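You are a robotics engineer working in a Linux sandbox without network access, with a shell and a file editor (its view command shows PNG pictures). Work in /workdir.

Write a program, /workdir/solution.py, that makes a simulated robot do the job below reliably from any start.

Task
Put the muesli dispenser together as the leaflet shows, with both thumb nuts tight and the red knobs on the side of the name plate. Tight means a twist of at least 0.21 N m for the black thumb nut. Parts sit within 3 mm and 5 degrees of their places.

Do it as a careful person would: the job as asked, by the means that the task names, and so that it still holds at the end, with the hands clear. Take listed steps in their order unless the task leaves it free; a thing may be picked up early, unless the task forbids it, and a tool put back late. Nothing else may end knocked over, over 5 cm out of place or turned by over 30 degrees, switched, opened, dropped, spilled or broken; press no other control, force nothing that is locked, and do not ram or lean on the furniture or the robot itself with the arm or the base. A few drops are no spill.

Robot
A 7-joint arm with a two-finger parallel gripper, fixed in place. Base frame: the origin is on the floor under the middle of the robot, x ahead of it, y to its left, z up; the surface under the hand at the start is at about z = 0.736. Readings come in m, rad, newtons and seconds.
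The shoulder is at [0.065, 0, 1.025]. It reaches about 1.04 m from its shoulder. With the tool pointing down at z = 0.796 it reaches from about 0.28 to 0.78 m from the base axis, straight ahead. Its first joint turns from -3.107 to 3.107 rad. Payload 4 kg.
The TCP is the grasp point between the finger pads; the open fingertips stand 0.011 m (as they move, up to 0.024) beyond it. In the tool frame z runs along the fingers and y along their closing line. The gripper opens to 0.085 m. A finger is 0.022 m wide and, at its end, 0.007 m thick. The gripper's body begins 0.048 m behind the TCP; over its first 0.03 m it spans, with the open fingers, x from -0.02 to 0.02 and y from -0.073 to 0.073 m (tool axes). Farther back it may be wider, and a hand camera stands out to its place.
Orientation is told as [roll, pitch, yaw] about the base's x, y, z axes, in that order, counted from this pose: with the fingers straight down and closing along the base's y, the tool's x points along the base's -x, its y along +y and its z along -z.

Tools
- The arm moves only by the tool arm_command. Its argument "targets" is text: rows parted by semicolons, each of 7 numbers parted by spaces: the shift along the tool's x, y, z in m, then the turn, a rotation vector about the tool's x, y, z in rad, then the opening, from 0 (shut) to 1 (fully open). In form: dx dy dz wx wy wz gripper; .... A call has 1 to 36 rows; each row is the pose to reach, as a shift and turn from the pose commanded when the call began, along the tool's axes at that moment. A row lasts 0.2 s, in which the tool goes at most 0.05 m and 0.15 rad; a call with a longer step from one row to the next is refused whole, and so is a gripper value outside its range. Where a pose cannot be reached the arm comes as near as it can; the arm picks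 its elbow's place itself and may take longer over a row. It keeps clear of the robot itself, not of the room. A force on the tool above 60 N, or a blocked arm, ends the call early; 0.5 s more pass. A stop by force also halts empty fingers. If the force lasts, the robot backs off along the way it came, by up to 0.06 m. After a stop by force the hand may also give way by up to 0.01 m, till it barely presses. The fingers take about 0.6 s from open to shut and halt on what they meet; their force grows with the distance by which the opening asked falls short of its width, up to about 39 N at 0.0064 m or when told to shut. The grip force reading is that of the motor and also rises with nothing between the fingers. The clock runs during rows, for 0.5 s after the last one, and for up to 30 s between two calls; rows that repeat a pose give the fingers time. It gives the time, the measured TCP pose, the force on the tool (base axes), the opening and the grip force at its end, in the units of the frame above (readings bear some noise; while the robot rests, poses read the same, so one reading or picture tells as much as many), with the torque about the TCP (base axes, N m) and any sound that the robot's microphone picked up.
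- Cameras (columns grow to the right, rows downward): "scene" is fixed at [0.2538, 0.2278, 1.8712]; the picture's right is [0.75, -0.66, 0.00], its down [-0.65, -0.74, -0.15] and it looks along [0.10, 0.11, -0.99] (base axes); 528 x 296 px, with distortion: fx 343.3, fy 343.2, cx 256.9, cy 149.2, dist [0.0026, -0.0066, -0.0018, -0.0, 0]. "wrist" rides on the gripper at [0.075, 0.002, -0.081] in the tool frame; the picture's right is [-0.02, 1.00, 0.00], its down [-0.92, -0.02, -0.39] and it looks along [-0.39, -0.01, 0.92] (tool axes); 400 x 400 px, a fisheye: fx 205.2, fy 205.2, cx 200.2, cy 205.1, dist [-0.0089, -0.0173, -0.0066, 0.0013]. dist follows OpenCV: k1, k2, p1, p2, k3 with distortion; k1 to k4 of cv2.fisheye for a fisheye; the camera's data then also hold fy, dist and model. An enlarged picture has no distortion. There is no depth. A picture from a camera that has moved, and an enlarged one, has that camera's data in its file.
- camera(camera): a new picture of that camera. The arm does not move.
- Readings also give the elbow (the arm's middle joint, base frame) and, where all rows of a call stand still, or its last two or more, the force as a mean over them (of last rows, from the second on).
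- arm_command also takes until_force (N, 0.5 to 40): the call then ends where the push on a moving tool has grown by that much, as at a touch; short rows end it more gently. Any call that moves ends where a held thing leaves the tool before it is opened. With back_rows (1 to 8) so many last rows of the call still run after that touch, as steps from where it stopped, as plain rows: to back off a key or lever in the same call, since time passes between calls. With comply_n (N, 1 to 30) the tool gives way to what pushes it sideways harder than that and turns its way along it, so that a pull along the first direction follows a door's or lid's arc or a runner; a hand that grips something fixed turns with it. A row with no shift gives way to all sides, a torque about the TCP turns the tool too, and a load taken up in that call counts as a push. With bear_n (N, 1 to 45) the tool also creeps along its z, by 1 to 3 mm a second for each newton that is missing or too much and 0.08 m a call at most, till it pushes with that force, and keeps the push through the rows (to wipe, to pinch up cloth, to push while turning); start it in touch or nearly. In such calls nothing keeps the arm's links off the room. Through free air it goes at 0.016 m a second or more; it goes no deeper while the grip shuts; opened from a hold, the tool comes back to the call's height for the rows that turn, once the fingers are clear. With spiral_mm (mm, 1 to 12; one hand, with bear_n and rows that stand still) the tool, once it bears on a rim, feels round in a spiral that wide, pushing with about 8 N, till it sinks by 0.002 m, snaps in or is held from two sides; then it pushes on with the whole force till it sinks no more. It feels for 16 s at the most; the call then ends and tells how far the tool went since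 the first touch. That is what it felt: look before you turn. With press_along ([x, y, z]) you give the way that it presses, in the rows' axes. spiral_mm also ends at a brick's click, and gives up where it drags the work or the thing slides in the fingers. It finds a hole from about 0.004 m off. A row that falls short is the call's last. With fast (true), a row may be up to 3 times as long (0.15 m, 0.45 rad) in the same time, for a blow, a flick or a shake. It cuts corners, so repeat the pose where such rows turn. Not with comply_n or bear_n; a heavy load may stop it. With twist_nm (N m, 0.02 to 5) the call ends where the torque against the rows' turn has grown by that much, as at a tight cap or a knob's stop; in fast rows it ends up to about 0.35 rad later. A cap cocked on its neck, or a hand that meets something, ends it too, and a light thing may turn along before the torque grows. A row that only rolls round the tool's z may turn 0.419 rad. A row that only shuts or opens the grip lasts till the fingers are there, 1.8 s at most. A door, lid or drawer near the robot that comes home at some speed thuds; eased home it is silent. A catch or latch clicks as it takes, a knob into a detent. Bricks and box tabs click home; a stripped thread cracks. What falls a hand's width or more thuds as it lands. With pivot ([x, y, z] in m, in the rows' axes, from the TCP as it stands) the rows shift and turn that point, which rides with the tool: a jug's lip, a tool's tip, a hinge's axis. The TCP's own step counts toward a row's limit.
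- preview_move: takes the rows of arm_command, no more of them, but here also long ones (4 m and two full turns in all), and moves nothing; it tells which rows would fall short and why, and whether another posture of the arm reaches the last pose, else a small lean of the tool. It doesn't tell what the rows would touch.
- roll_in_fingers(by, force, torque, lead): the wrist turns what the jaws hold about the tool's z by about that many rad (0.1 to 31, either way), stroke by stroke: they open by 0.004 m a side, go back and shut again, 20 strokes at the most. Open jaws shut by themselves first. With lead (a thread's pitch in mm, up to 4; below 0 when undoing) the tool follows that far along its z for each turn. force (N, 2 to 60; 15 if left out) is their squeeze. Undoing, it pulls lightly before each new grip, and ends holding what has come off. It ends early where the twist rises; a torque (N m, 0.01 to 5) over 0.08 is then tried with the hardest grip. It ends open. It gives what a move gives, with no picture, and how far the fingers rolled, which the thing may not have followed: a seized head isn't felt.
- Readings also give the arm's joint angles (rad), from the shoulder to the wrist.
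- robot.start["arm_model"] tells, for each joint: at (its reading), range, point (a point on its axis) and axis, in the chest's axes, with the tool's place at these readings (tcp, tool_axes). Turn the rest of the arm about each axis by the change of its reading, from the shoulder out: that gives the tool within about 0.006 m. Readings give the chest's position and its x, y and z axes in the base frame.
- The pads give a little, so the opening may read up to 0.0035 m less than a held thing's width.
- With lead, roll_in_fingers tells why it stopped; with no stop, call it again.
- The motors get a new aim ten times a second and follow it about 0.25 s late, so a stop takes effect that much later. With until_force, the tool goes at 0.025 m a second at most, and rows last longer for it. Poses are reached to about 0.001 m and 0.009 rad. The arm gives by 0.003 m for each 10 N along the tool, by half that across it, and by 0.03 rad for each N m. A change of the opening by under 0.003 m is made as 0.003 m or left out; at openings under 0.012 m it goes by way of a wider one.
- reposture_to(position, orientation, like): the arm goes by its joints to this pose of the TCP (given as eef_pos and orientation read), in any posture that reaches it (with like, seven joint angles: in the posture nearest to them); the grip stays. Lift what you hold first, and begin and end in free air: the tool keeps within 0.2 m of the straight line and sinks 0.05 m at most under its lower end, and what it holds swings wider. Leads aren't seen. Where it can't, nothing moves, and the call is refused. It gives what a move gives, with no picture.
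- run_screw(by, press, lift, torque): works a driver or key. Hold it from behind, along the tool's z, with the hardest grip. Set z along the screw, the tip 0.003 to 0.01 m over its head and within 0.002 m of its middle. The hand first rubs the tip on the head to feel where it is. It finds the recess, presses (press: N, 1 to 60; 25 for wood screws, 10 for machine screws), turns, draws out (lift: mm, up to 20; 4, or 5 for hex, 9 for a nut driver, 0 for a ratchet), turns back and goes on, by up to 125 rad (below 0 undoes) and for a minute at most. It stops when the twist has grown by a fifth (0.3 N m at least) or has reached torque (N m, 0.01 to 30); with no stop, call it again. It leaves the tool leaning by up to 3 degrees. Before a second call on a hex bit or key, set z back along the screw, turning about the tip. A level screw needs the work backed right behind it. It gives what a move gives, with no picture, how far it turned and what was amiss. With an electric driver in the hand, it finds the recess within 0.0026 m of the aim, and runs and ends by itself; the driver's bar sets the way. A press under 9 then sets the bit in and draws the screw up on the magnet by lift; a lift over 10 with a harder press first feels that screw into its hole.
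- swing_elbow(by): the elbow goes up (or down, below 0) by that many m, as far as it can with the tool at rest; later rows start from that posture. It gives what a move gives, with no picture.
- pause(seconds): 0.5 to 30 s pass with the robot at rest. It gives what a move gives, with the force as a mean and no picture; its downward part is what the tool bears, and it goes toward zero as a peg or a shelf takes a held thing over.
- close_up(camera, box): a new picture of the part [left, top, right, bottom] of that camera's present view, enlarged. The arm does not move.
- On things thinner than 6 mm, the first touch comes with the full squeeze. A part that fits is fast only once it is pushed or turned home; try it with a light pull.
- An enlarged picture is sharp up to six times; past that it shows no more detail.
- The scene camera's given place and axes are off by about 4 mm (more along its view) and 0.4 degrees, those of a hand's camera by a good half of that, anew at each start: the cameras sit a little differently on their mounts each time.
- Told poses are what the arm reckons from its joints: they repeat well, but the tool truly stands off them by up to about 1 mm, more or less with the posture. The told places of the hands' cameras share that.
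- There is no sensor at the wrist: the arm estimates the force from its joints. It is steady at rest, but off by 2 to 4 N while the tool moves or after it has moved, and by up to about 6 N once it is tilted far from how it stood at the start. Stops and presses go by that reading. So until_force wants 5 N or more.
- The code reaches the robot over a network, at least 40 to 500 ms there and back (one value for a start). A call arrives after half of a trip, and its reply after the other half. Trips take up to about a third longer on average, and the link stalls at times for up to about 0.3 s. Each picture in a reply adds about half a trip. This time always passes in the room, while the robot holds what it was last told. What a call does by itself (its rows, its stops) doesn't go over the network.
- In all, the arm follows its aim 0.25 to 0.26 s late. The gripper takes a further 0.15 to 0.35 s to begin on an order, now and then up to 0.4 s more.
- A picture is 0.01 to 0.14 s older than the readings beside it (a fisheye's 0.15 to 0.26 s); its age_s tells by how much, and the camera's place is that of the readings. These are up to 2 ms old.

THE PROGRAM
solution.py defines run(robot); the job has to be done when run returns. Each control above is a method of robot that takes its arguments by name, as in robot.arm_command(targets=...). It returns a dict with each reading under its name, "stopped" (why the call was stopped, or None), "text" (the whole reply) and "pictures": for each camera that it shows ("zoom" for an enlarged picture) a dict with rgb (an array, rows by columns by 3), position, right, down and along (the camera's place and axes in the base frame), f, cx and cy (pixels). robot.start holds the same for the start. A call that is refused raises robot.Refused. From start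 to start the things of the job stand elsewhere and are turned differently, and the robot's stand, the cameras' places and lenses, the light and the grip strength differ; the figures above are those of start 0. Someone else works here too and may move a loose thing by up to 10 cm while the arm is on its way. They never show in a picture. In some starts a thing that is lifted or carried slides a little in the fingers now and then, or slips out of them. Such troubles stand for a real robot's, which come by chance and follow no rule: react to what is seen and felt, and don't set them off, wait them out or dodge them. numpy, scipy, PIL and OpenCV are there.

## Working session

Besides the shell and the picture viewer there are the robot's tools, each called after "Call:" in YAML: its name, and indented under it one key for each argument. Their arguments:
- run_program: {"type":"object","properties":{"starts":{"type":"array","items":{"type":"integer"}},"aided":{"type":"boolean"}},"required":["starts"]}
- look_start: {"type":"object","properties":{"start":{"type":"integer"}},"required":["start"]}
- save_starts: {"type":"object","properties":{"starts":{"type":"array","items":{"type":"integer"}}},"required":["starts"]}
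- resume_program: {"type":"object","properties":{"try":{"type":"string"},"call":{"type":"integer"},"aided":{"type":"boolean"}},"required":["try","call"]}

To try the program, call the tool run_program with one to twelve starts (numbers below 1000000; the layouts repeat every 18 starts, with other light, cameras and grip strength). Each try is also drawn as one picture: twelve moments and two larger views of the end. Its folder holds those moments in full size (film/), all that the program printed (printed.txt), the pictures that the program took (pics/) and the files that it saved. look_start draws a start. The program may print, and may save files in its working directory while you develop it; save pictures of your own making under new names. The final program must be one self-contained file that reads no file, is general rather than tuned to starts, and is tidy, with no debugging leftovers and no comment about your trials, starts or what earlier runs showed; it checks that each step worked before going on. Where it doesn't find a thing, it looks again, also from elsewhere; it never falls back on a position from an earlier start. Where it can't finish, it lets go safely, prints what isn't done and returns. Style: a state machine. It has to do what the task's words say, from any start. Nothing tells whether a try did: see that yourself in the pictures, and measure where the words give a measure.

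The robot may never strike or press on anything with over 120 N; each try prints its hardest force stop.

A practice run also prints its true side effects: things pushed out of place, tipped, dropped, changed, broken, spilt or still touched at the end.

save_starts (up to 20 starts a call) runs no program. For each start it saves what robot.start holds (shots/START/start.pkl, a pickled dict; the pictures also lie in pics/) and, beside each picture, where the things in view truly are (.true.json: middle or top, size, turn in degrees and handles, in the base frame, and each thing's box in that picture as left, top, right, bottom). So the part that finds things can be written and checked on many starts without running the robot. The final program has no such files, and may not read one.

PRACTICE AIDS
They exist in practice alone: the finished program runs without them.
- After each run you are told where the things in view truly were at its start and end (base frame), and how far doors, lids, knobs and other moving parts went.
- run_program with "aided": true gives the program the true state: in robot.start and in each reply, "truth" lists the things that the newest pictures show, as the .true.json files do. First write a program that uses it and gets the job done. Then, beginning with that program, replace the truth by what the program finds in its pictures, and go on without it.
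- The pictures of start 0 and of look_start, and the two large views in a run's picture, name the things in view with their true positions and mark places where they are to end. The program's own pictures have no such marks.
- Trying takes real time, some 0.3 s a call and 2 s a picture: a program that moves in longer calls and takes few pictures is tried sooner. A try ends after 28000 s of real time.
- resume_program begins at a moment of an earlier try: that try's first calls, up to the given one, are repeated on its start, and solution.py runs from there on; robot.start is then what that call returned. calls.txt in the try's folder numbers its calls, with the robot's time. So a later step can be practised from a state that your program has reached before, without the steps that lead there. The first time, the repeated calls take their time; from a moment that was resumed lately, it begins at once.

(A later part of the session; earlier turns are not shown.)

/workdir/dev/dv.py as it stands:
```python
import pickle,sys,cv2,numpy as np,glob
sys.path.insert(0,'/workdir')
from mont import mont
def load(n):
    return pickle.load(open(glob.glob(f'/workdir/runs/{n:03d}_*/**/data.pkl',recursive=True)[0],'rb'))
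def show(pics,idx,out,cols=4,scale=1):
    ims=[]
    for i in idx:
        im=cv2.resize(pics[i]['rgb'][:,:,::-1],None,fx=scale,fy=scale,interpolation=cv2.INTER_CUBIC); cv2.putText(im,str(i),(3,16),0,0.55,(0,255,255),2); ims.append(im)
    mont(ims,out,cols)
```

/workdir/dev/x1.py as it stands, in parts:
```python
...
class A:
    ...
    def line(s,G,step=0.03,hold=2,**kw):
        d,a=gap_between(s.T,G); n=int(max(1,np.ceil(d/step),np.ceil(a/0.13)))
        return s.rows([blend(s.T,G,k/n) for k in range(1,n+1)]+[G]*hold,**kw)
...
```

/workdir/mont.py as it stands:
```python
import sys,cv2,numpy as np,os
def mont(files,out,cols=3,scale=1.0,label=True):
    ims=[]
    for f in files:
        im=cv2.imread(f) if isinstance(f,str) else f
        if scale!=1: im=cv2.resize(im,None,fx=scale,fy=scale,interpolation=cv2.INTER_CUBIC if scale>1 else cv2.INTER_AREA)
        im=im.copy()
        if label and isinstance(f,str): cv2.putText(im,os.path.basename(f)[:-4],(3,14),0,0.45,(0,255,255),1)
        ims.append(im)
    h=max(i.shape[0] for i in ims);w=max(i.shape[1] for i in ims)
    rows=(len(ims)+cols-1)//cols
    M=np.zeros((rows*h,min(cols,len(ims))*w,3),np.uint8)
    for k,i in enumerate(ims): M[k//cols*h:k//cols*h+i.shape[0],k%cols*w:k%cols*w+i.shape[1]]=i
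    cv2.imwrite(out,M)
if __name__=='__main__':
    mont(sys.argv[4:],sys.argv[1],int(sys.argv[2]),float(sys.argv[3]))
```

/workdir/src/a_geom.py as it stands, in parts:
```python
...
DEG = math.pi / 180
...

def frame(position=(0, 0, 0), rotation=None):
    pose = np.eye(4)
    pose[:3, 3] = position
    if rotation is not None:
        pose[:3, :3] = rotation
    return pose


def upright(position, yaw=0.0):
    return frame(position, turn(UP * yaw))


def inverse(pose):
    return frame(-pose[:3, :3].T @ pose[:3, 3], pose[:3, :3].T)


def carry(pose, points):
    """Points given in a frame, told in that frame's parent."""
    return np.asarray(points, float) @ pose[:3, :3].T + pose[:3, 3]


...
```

View /workdir/tmp/a.png

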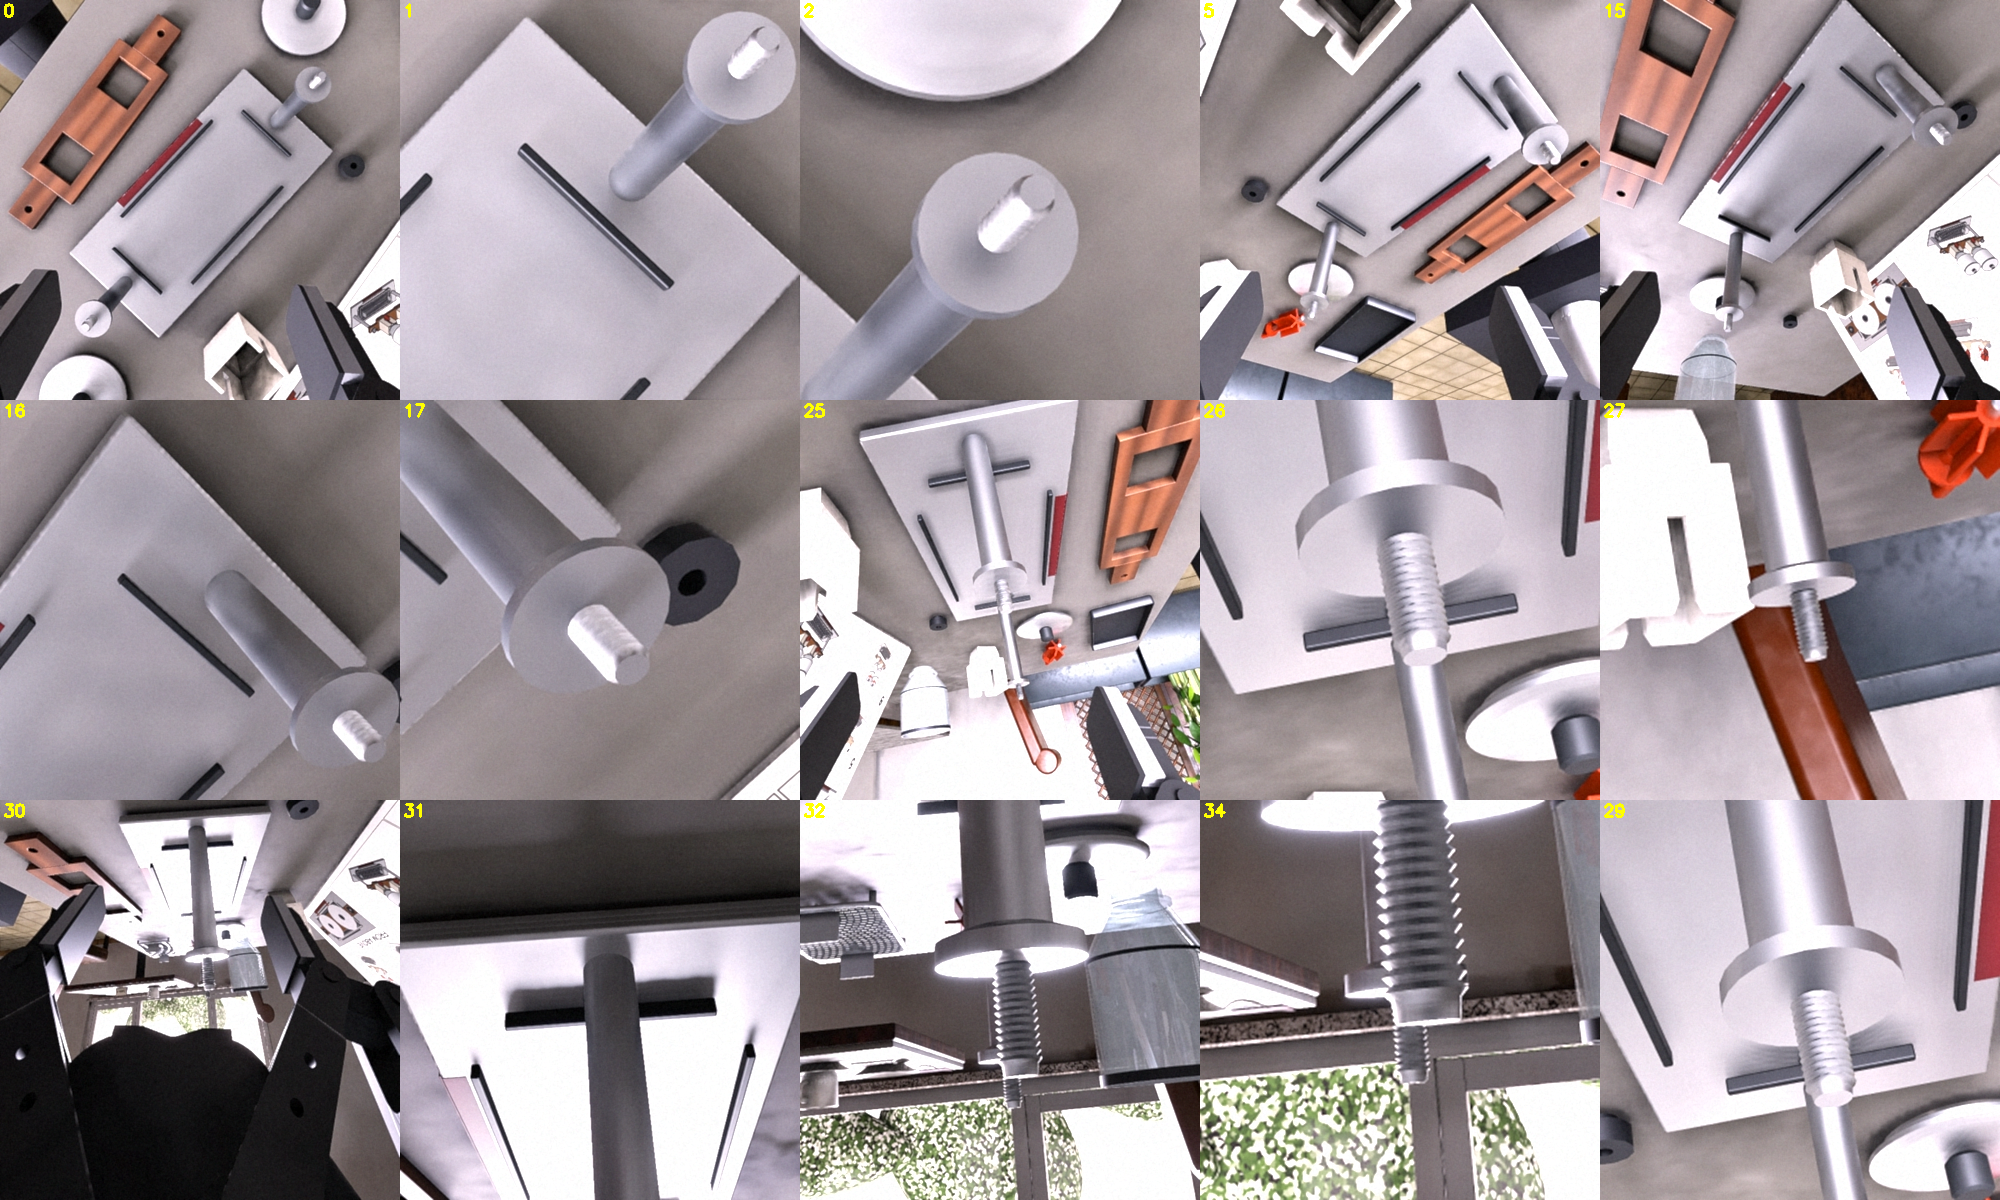

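View /workdir/tmp/b.png

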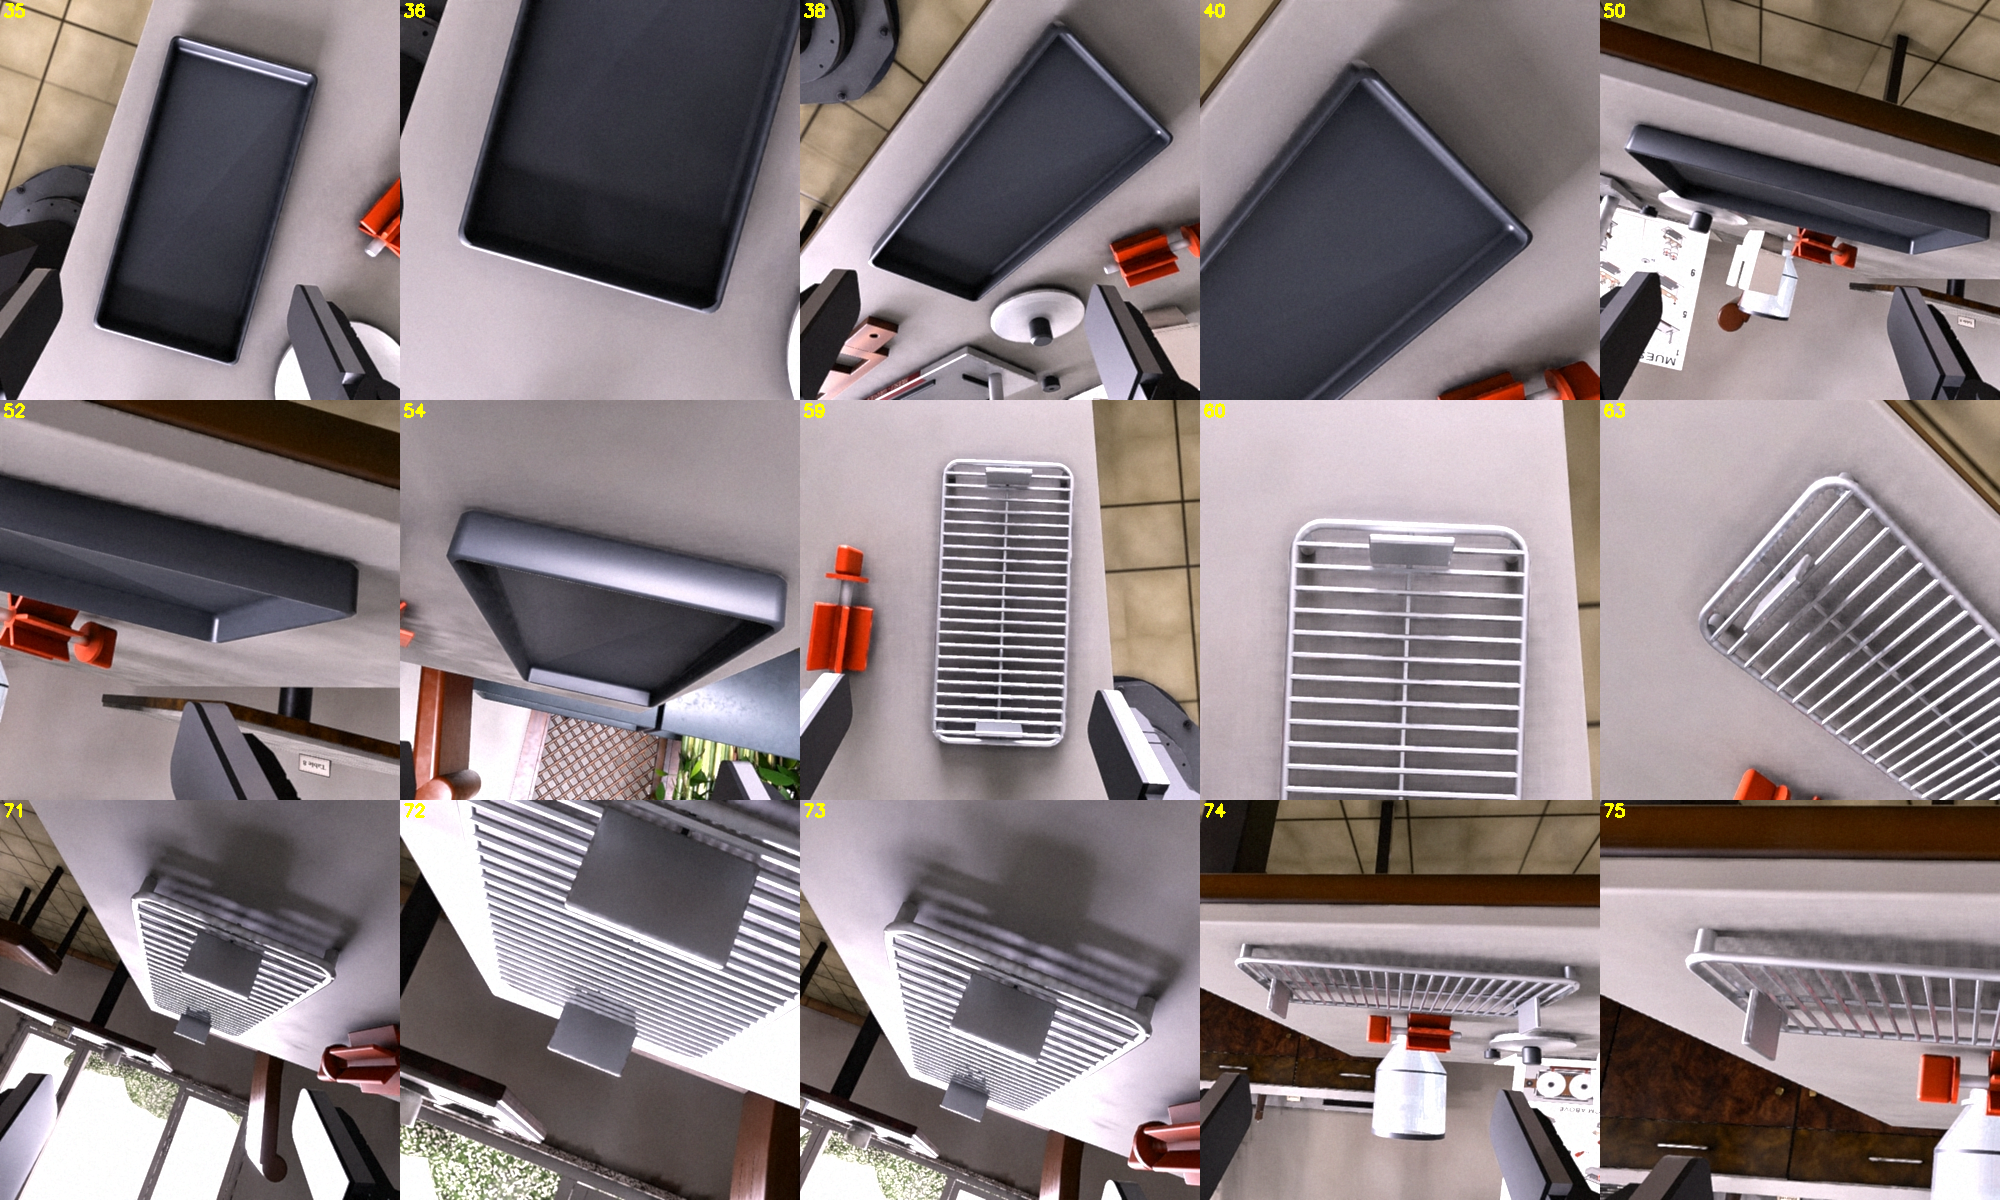

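View /workdir/tmp/c.png

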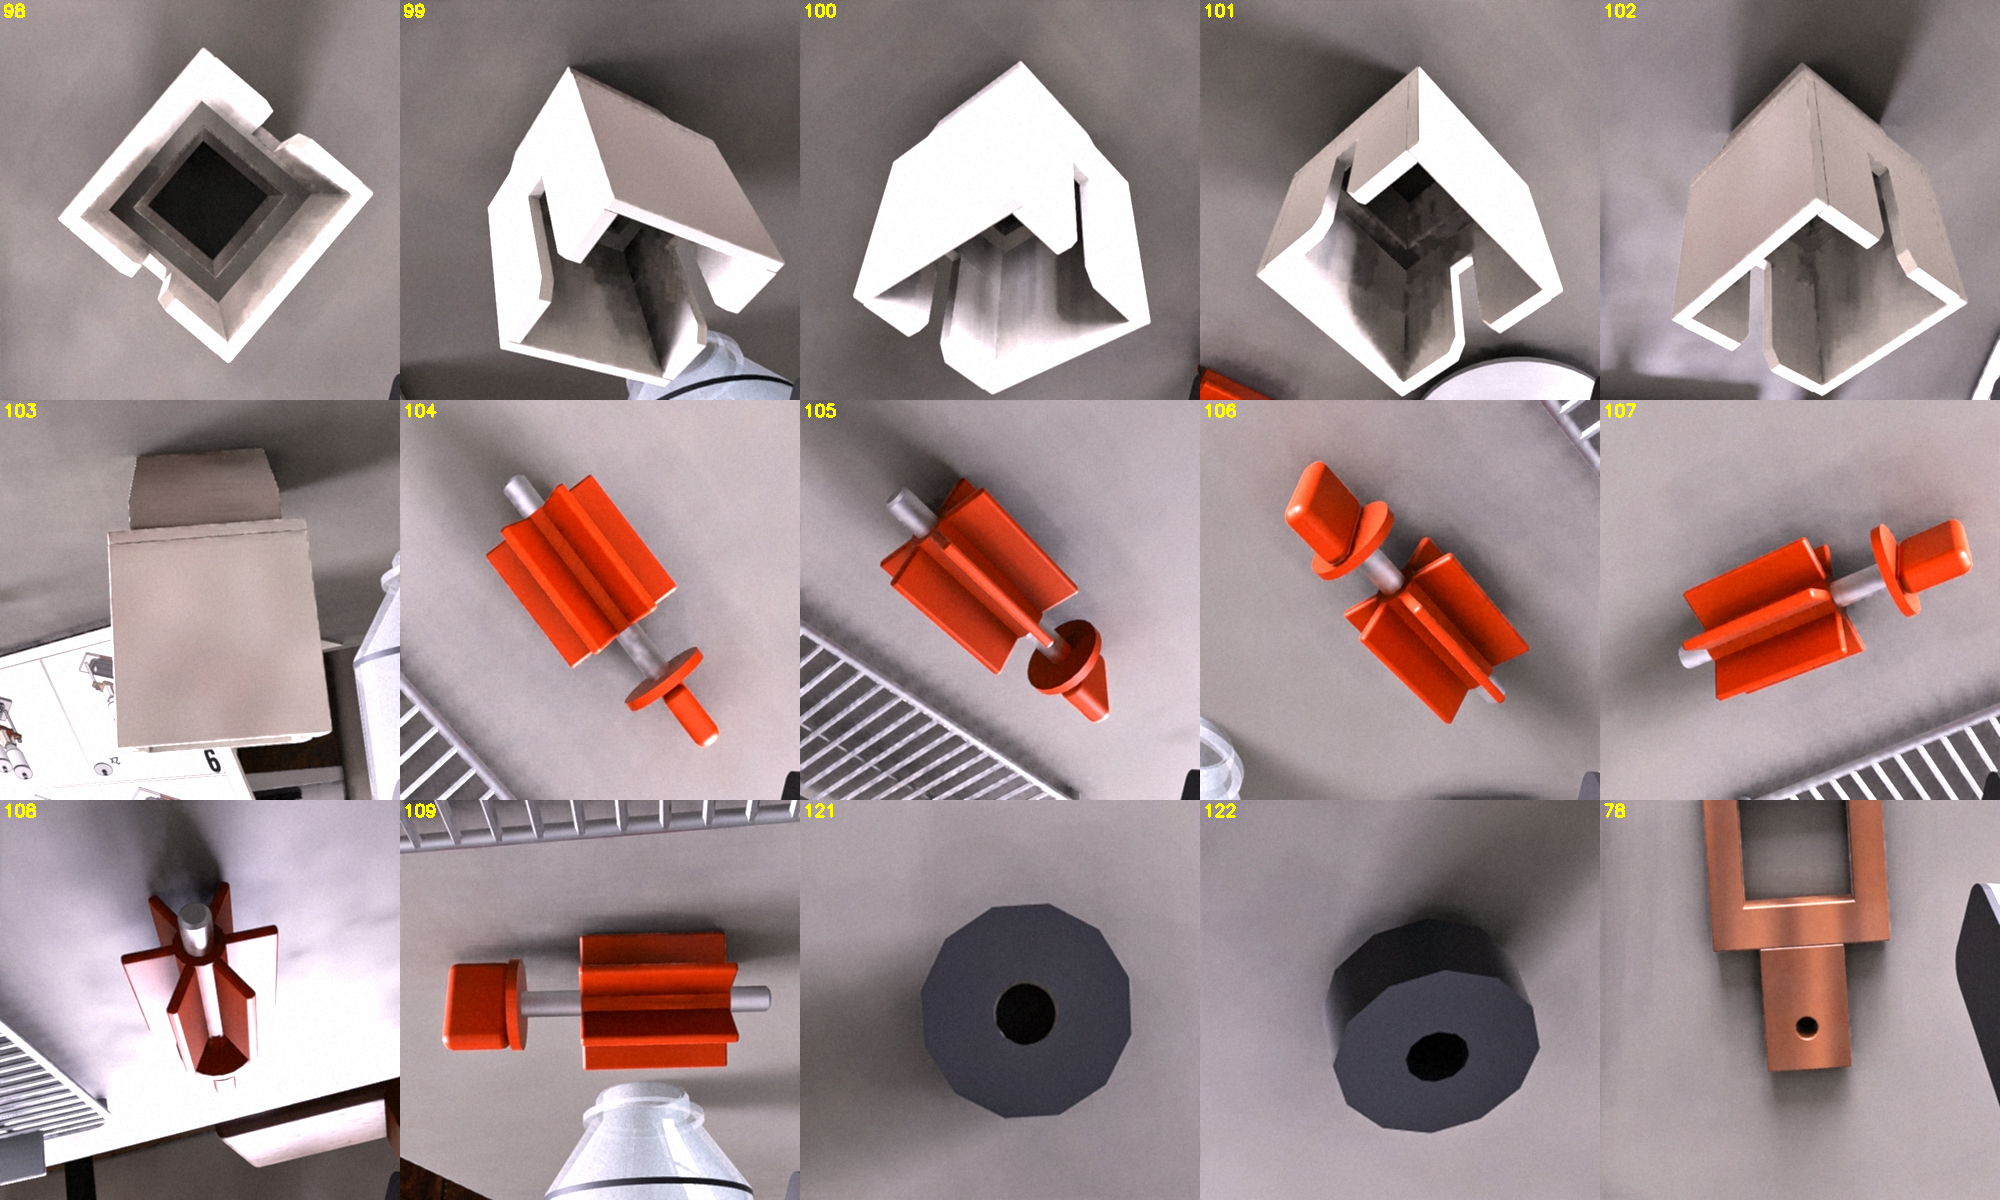

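View /workdir/tmp/d.png

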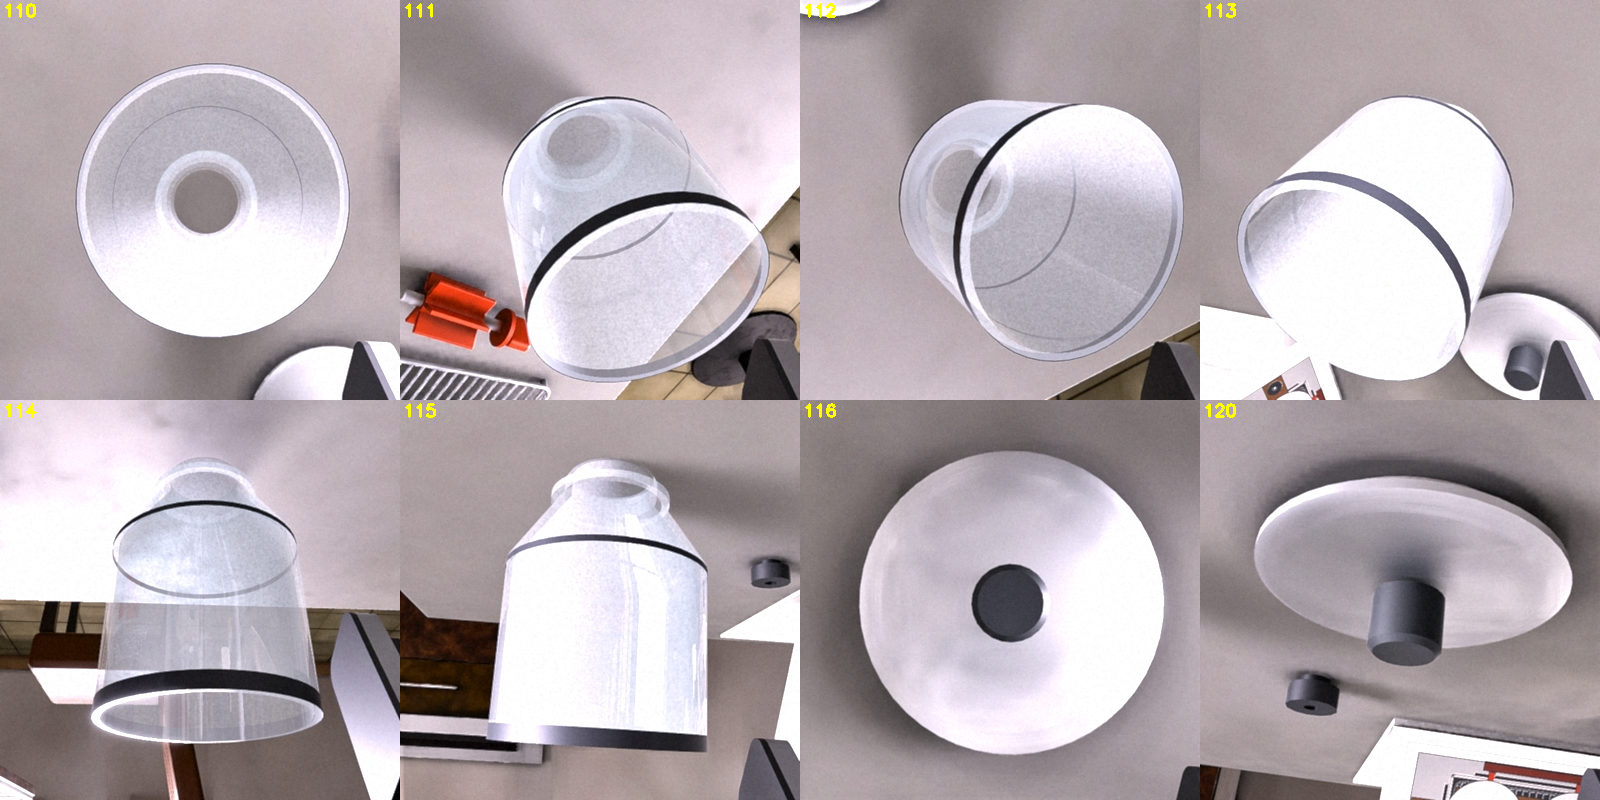

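```bash
cd /workdir/dev; cat >> dv.py <<'E'
exec(open('/workdir/src/a_geom.py').read())
def camT(p): return frame(p['position'],np.array([p['right'],p['down'],p['along']]).T)
def rect(p,T,s,o,u,v,ur,vr,k,corr=np.eye(4),grid=10):
    U,V=np.meshgrid(np.arange(ur[0],ur[1],1/k),np.arange(vr[1],vr[0],-1/k))
    X=(np.array(o)+U[...,None]*np.array(u)+V[...,None]*np.array(v))*s*1e-3
    c=carry(inverse(camT(p)@corr)@T,X)
    im=cv2.remap(p['rgb'][:,:,::-1],(p['f']*c[...,0]/c[...,2]+p['cx']).astype('f4'),(p['f']*c[...,1]/c[...,2]+p['cy']).astype('f4'),cv2.INTER_CUBIC)
    ov=im.copy()
    for a in range(int(np.ceil(ur[0]/grid))*grid,ur[1],grid):
        x=int((a-ur[0])*k); cv2.line(ov,(x,0),(x,9999),(0,255,0),1); cv2.putText(im,str(a),(x-8,10),0,0.33,(255,0,0),1)
    for a in range(int(np.ceil(vr[0]/grid))*grid,vr[1],grid):
        y=int((vr[1]-a)*k); cv2.line(ov,(0,y),(9999,y),(0,255,0),1); cv2.putText(im,str(a),(0,y),0,0.33,(255,0,0),1)
    return cv2.addWeighted(im,0.75,ov,0.25,0)
E
python3 -c "
from dv import *
D=load(5);P=D['pics'];T={}
for t in D['truth']: T.setdefault(t['name'].split()[-1],[]).append(upright([*t['centre'][:2],0.7387],t['yaw']*DEG))
s=0.949;X,Y,Z=np.eye(3)
a=rect(P[0],T['base'][0],s,[0,0,10],X,Y,(-165,165),(-85,85),3)
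b=rect(P[77],T['deck'][0],s,[0,0,10],X,Y,(-165,165),(-45,45),3)
c=rect(P[59],T['grate'][0],s,[0,0,10],X,Y,(-110,110),(-55,55),3)
d=rect(P[104],T['wheel'][1],s,[0,0,18.5],Y,-X,(-55,55),(-25,25),6)
e=rect(P[32],T['base'][0],s,[-135,0,0],Y,Z,(-25,25),(105,155),6)
f=rect(P[103],T['chute'][0],s,[29,0,0],Y,Z,(-35,35),(-5,95),4)
g=rect(P[115],T['hopper'][1],s,[0,0,0],Y,Z,(-60,60),(-10,150),3)
h=rect(P[27],T['chute'][0],s,[0,29,0],X,Z,(-35,35),(-5,95),4)
i=rect(P[109],T['wheel'][1],s,[-5,0,0],Y,Z,(-55,-10),(-5,45),6)
j=rect(P[75],T['grate'][0],s,[0,17,0],X,Z,(-120,-70),(-5,45),6)
M=np.zeros((1270,1960,3),'u1')
for im,(x,y) in zip((a,b,c,d,e,f,g,h,i,j),((0,0),(0,510),(990,0),(990,330),(1655,0),(0,785),(290,785),(660,785),(950,785),(1230,785))): M[y:y+im.shape[0],x:x+im.shape[1]]=im
cv2.imwrite('../tmp/a.png',M)
"
```

```text
(no output)
```

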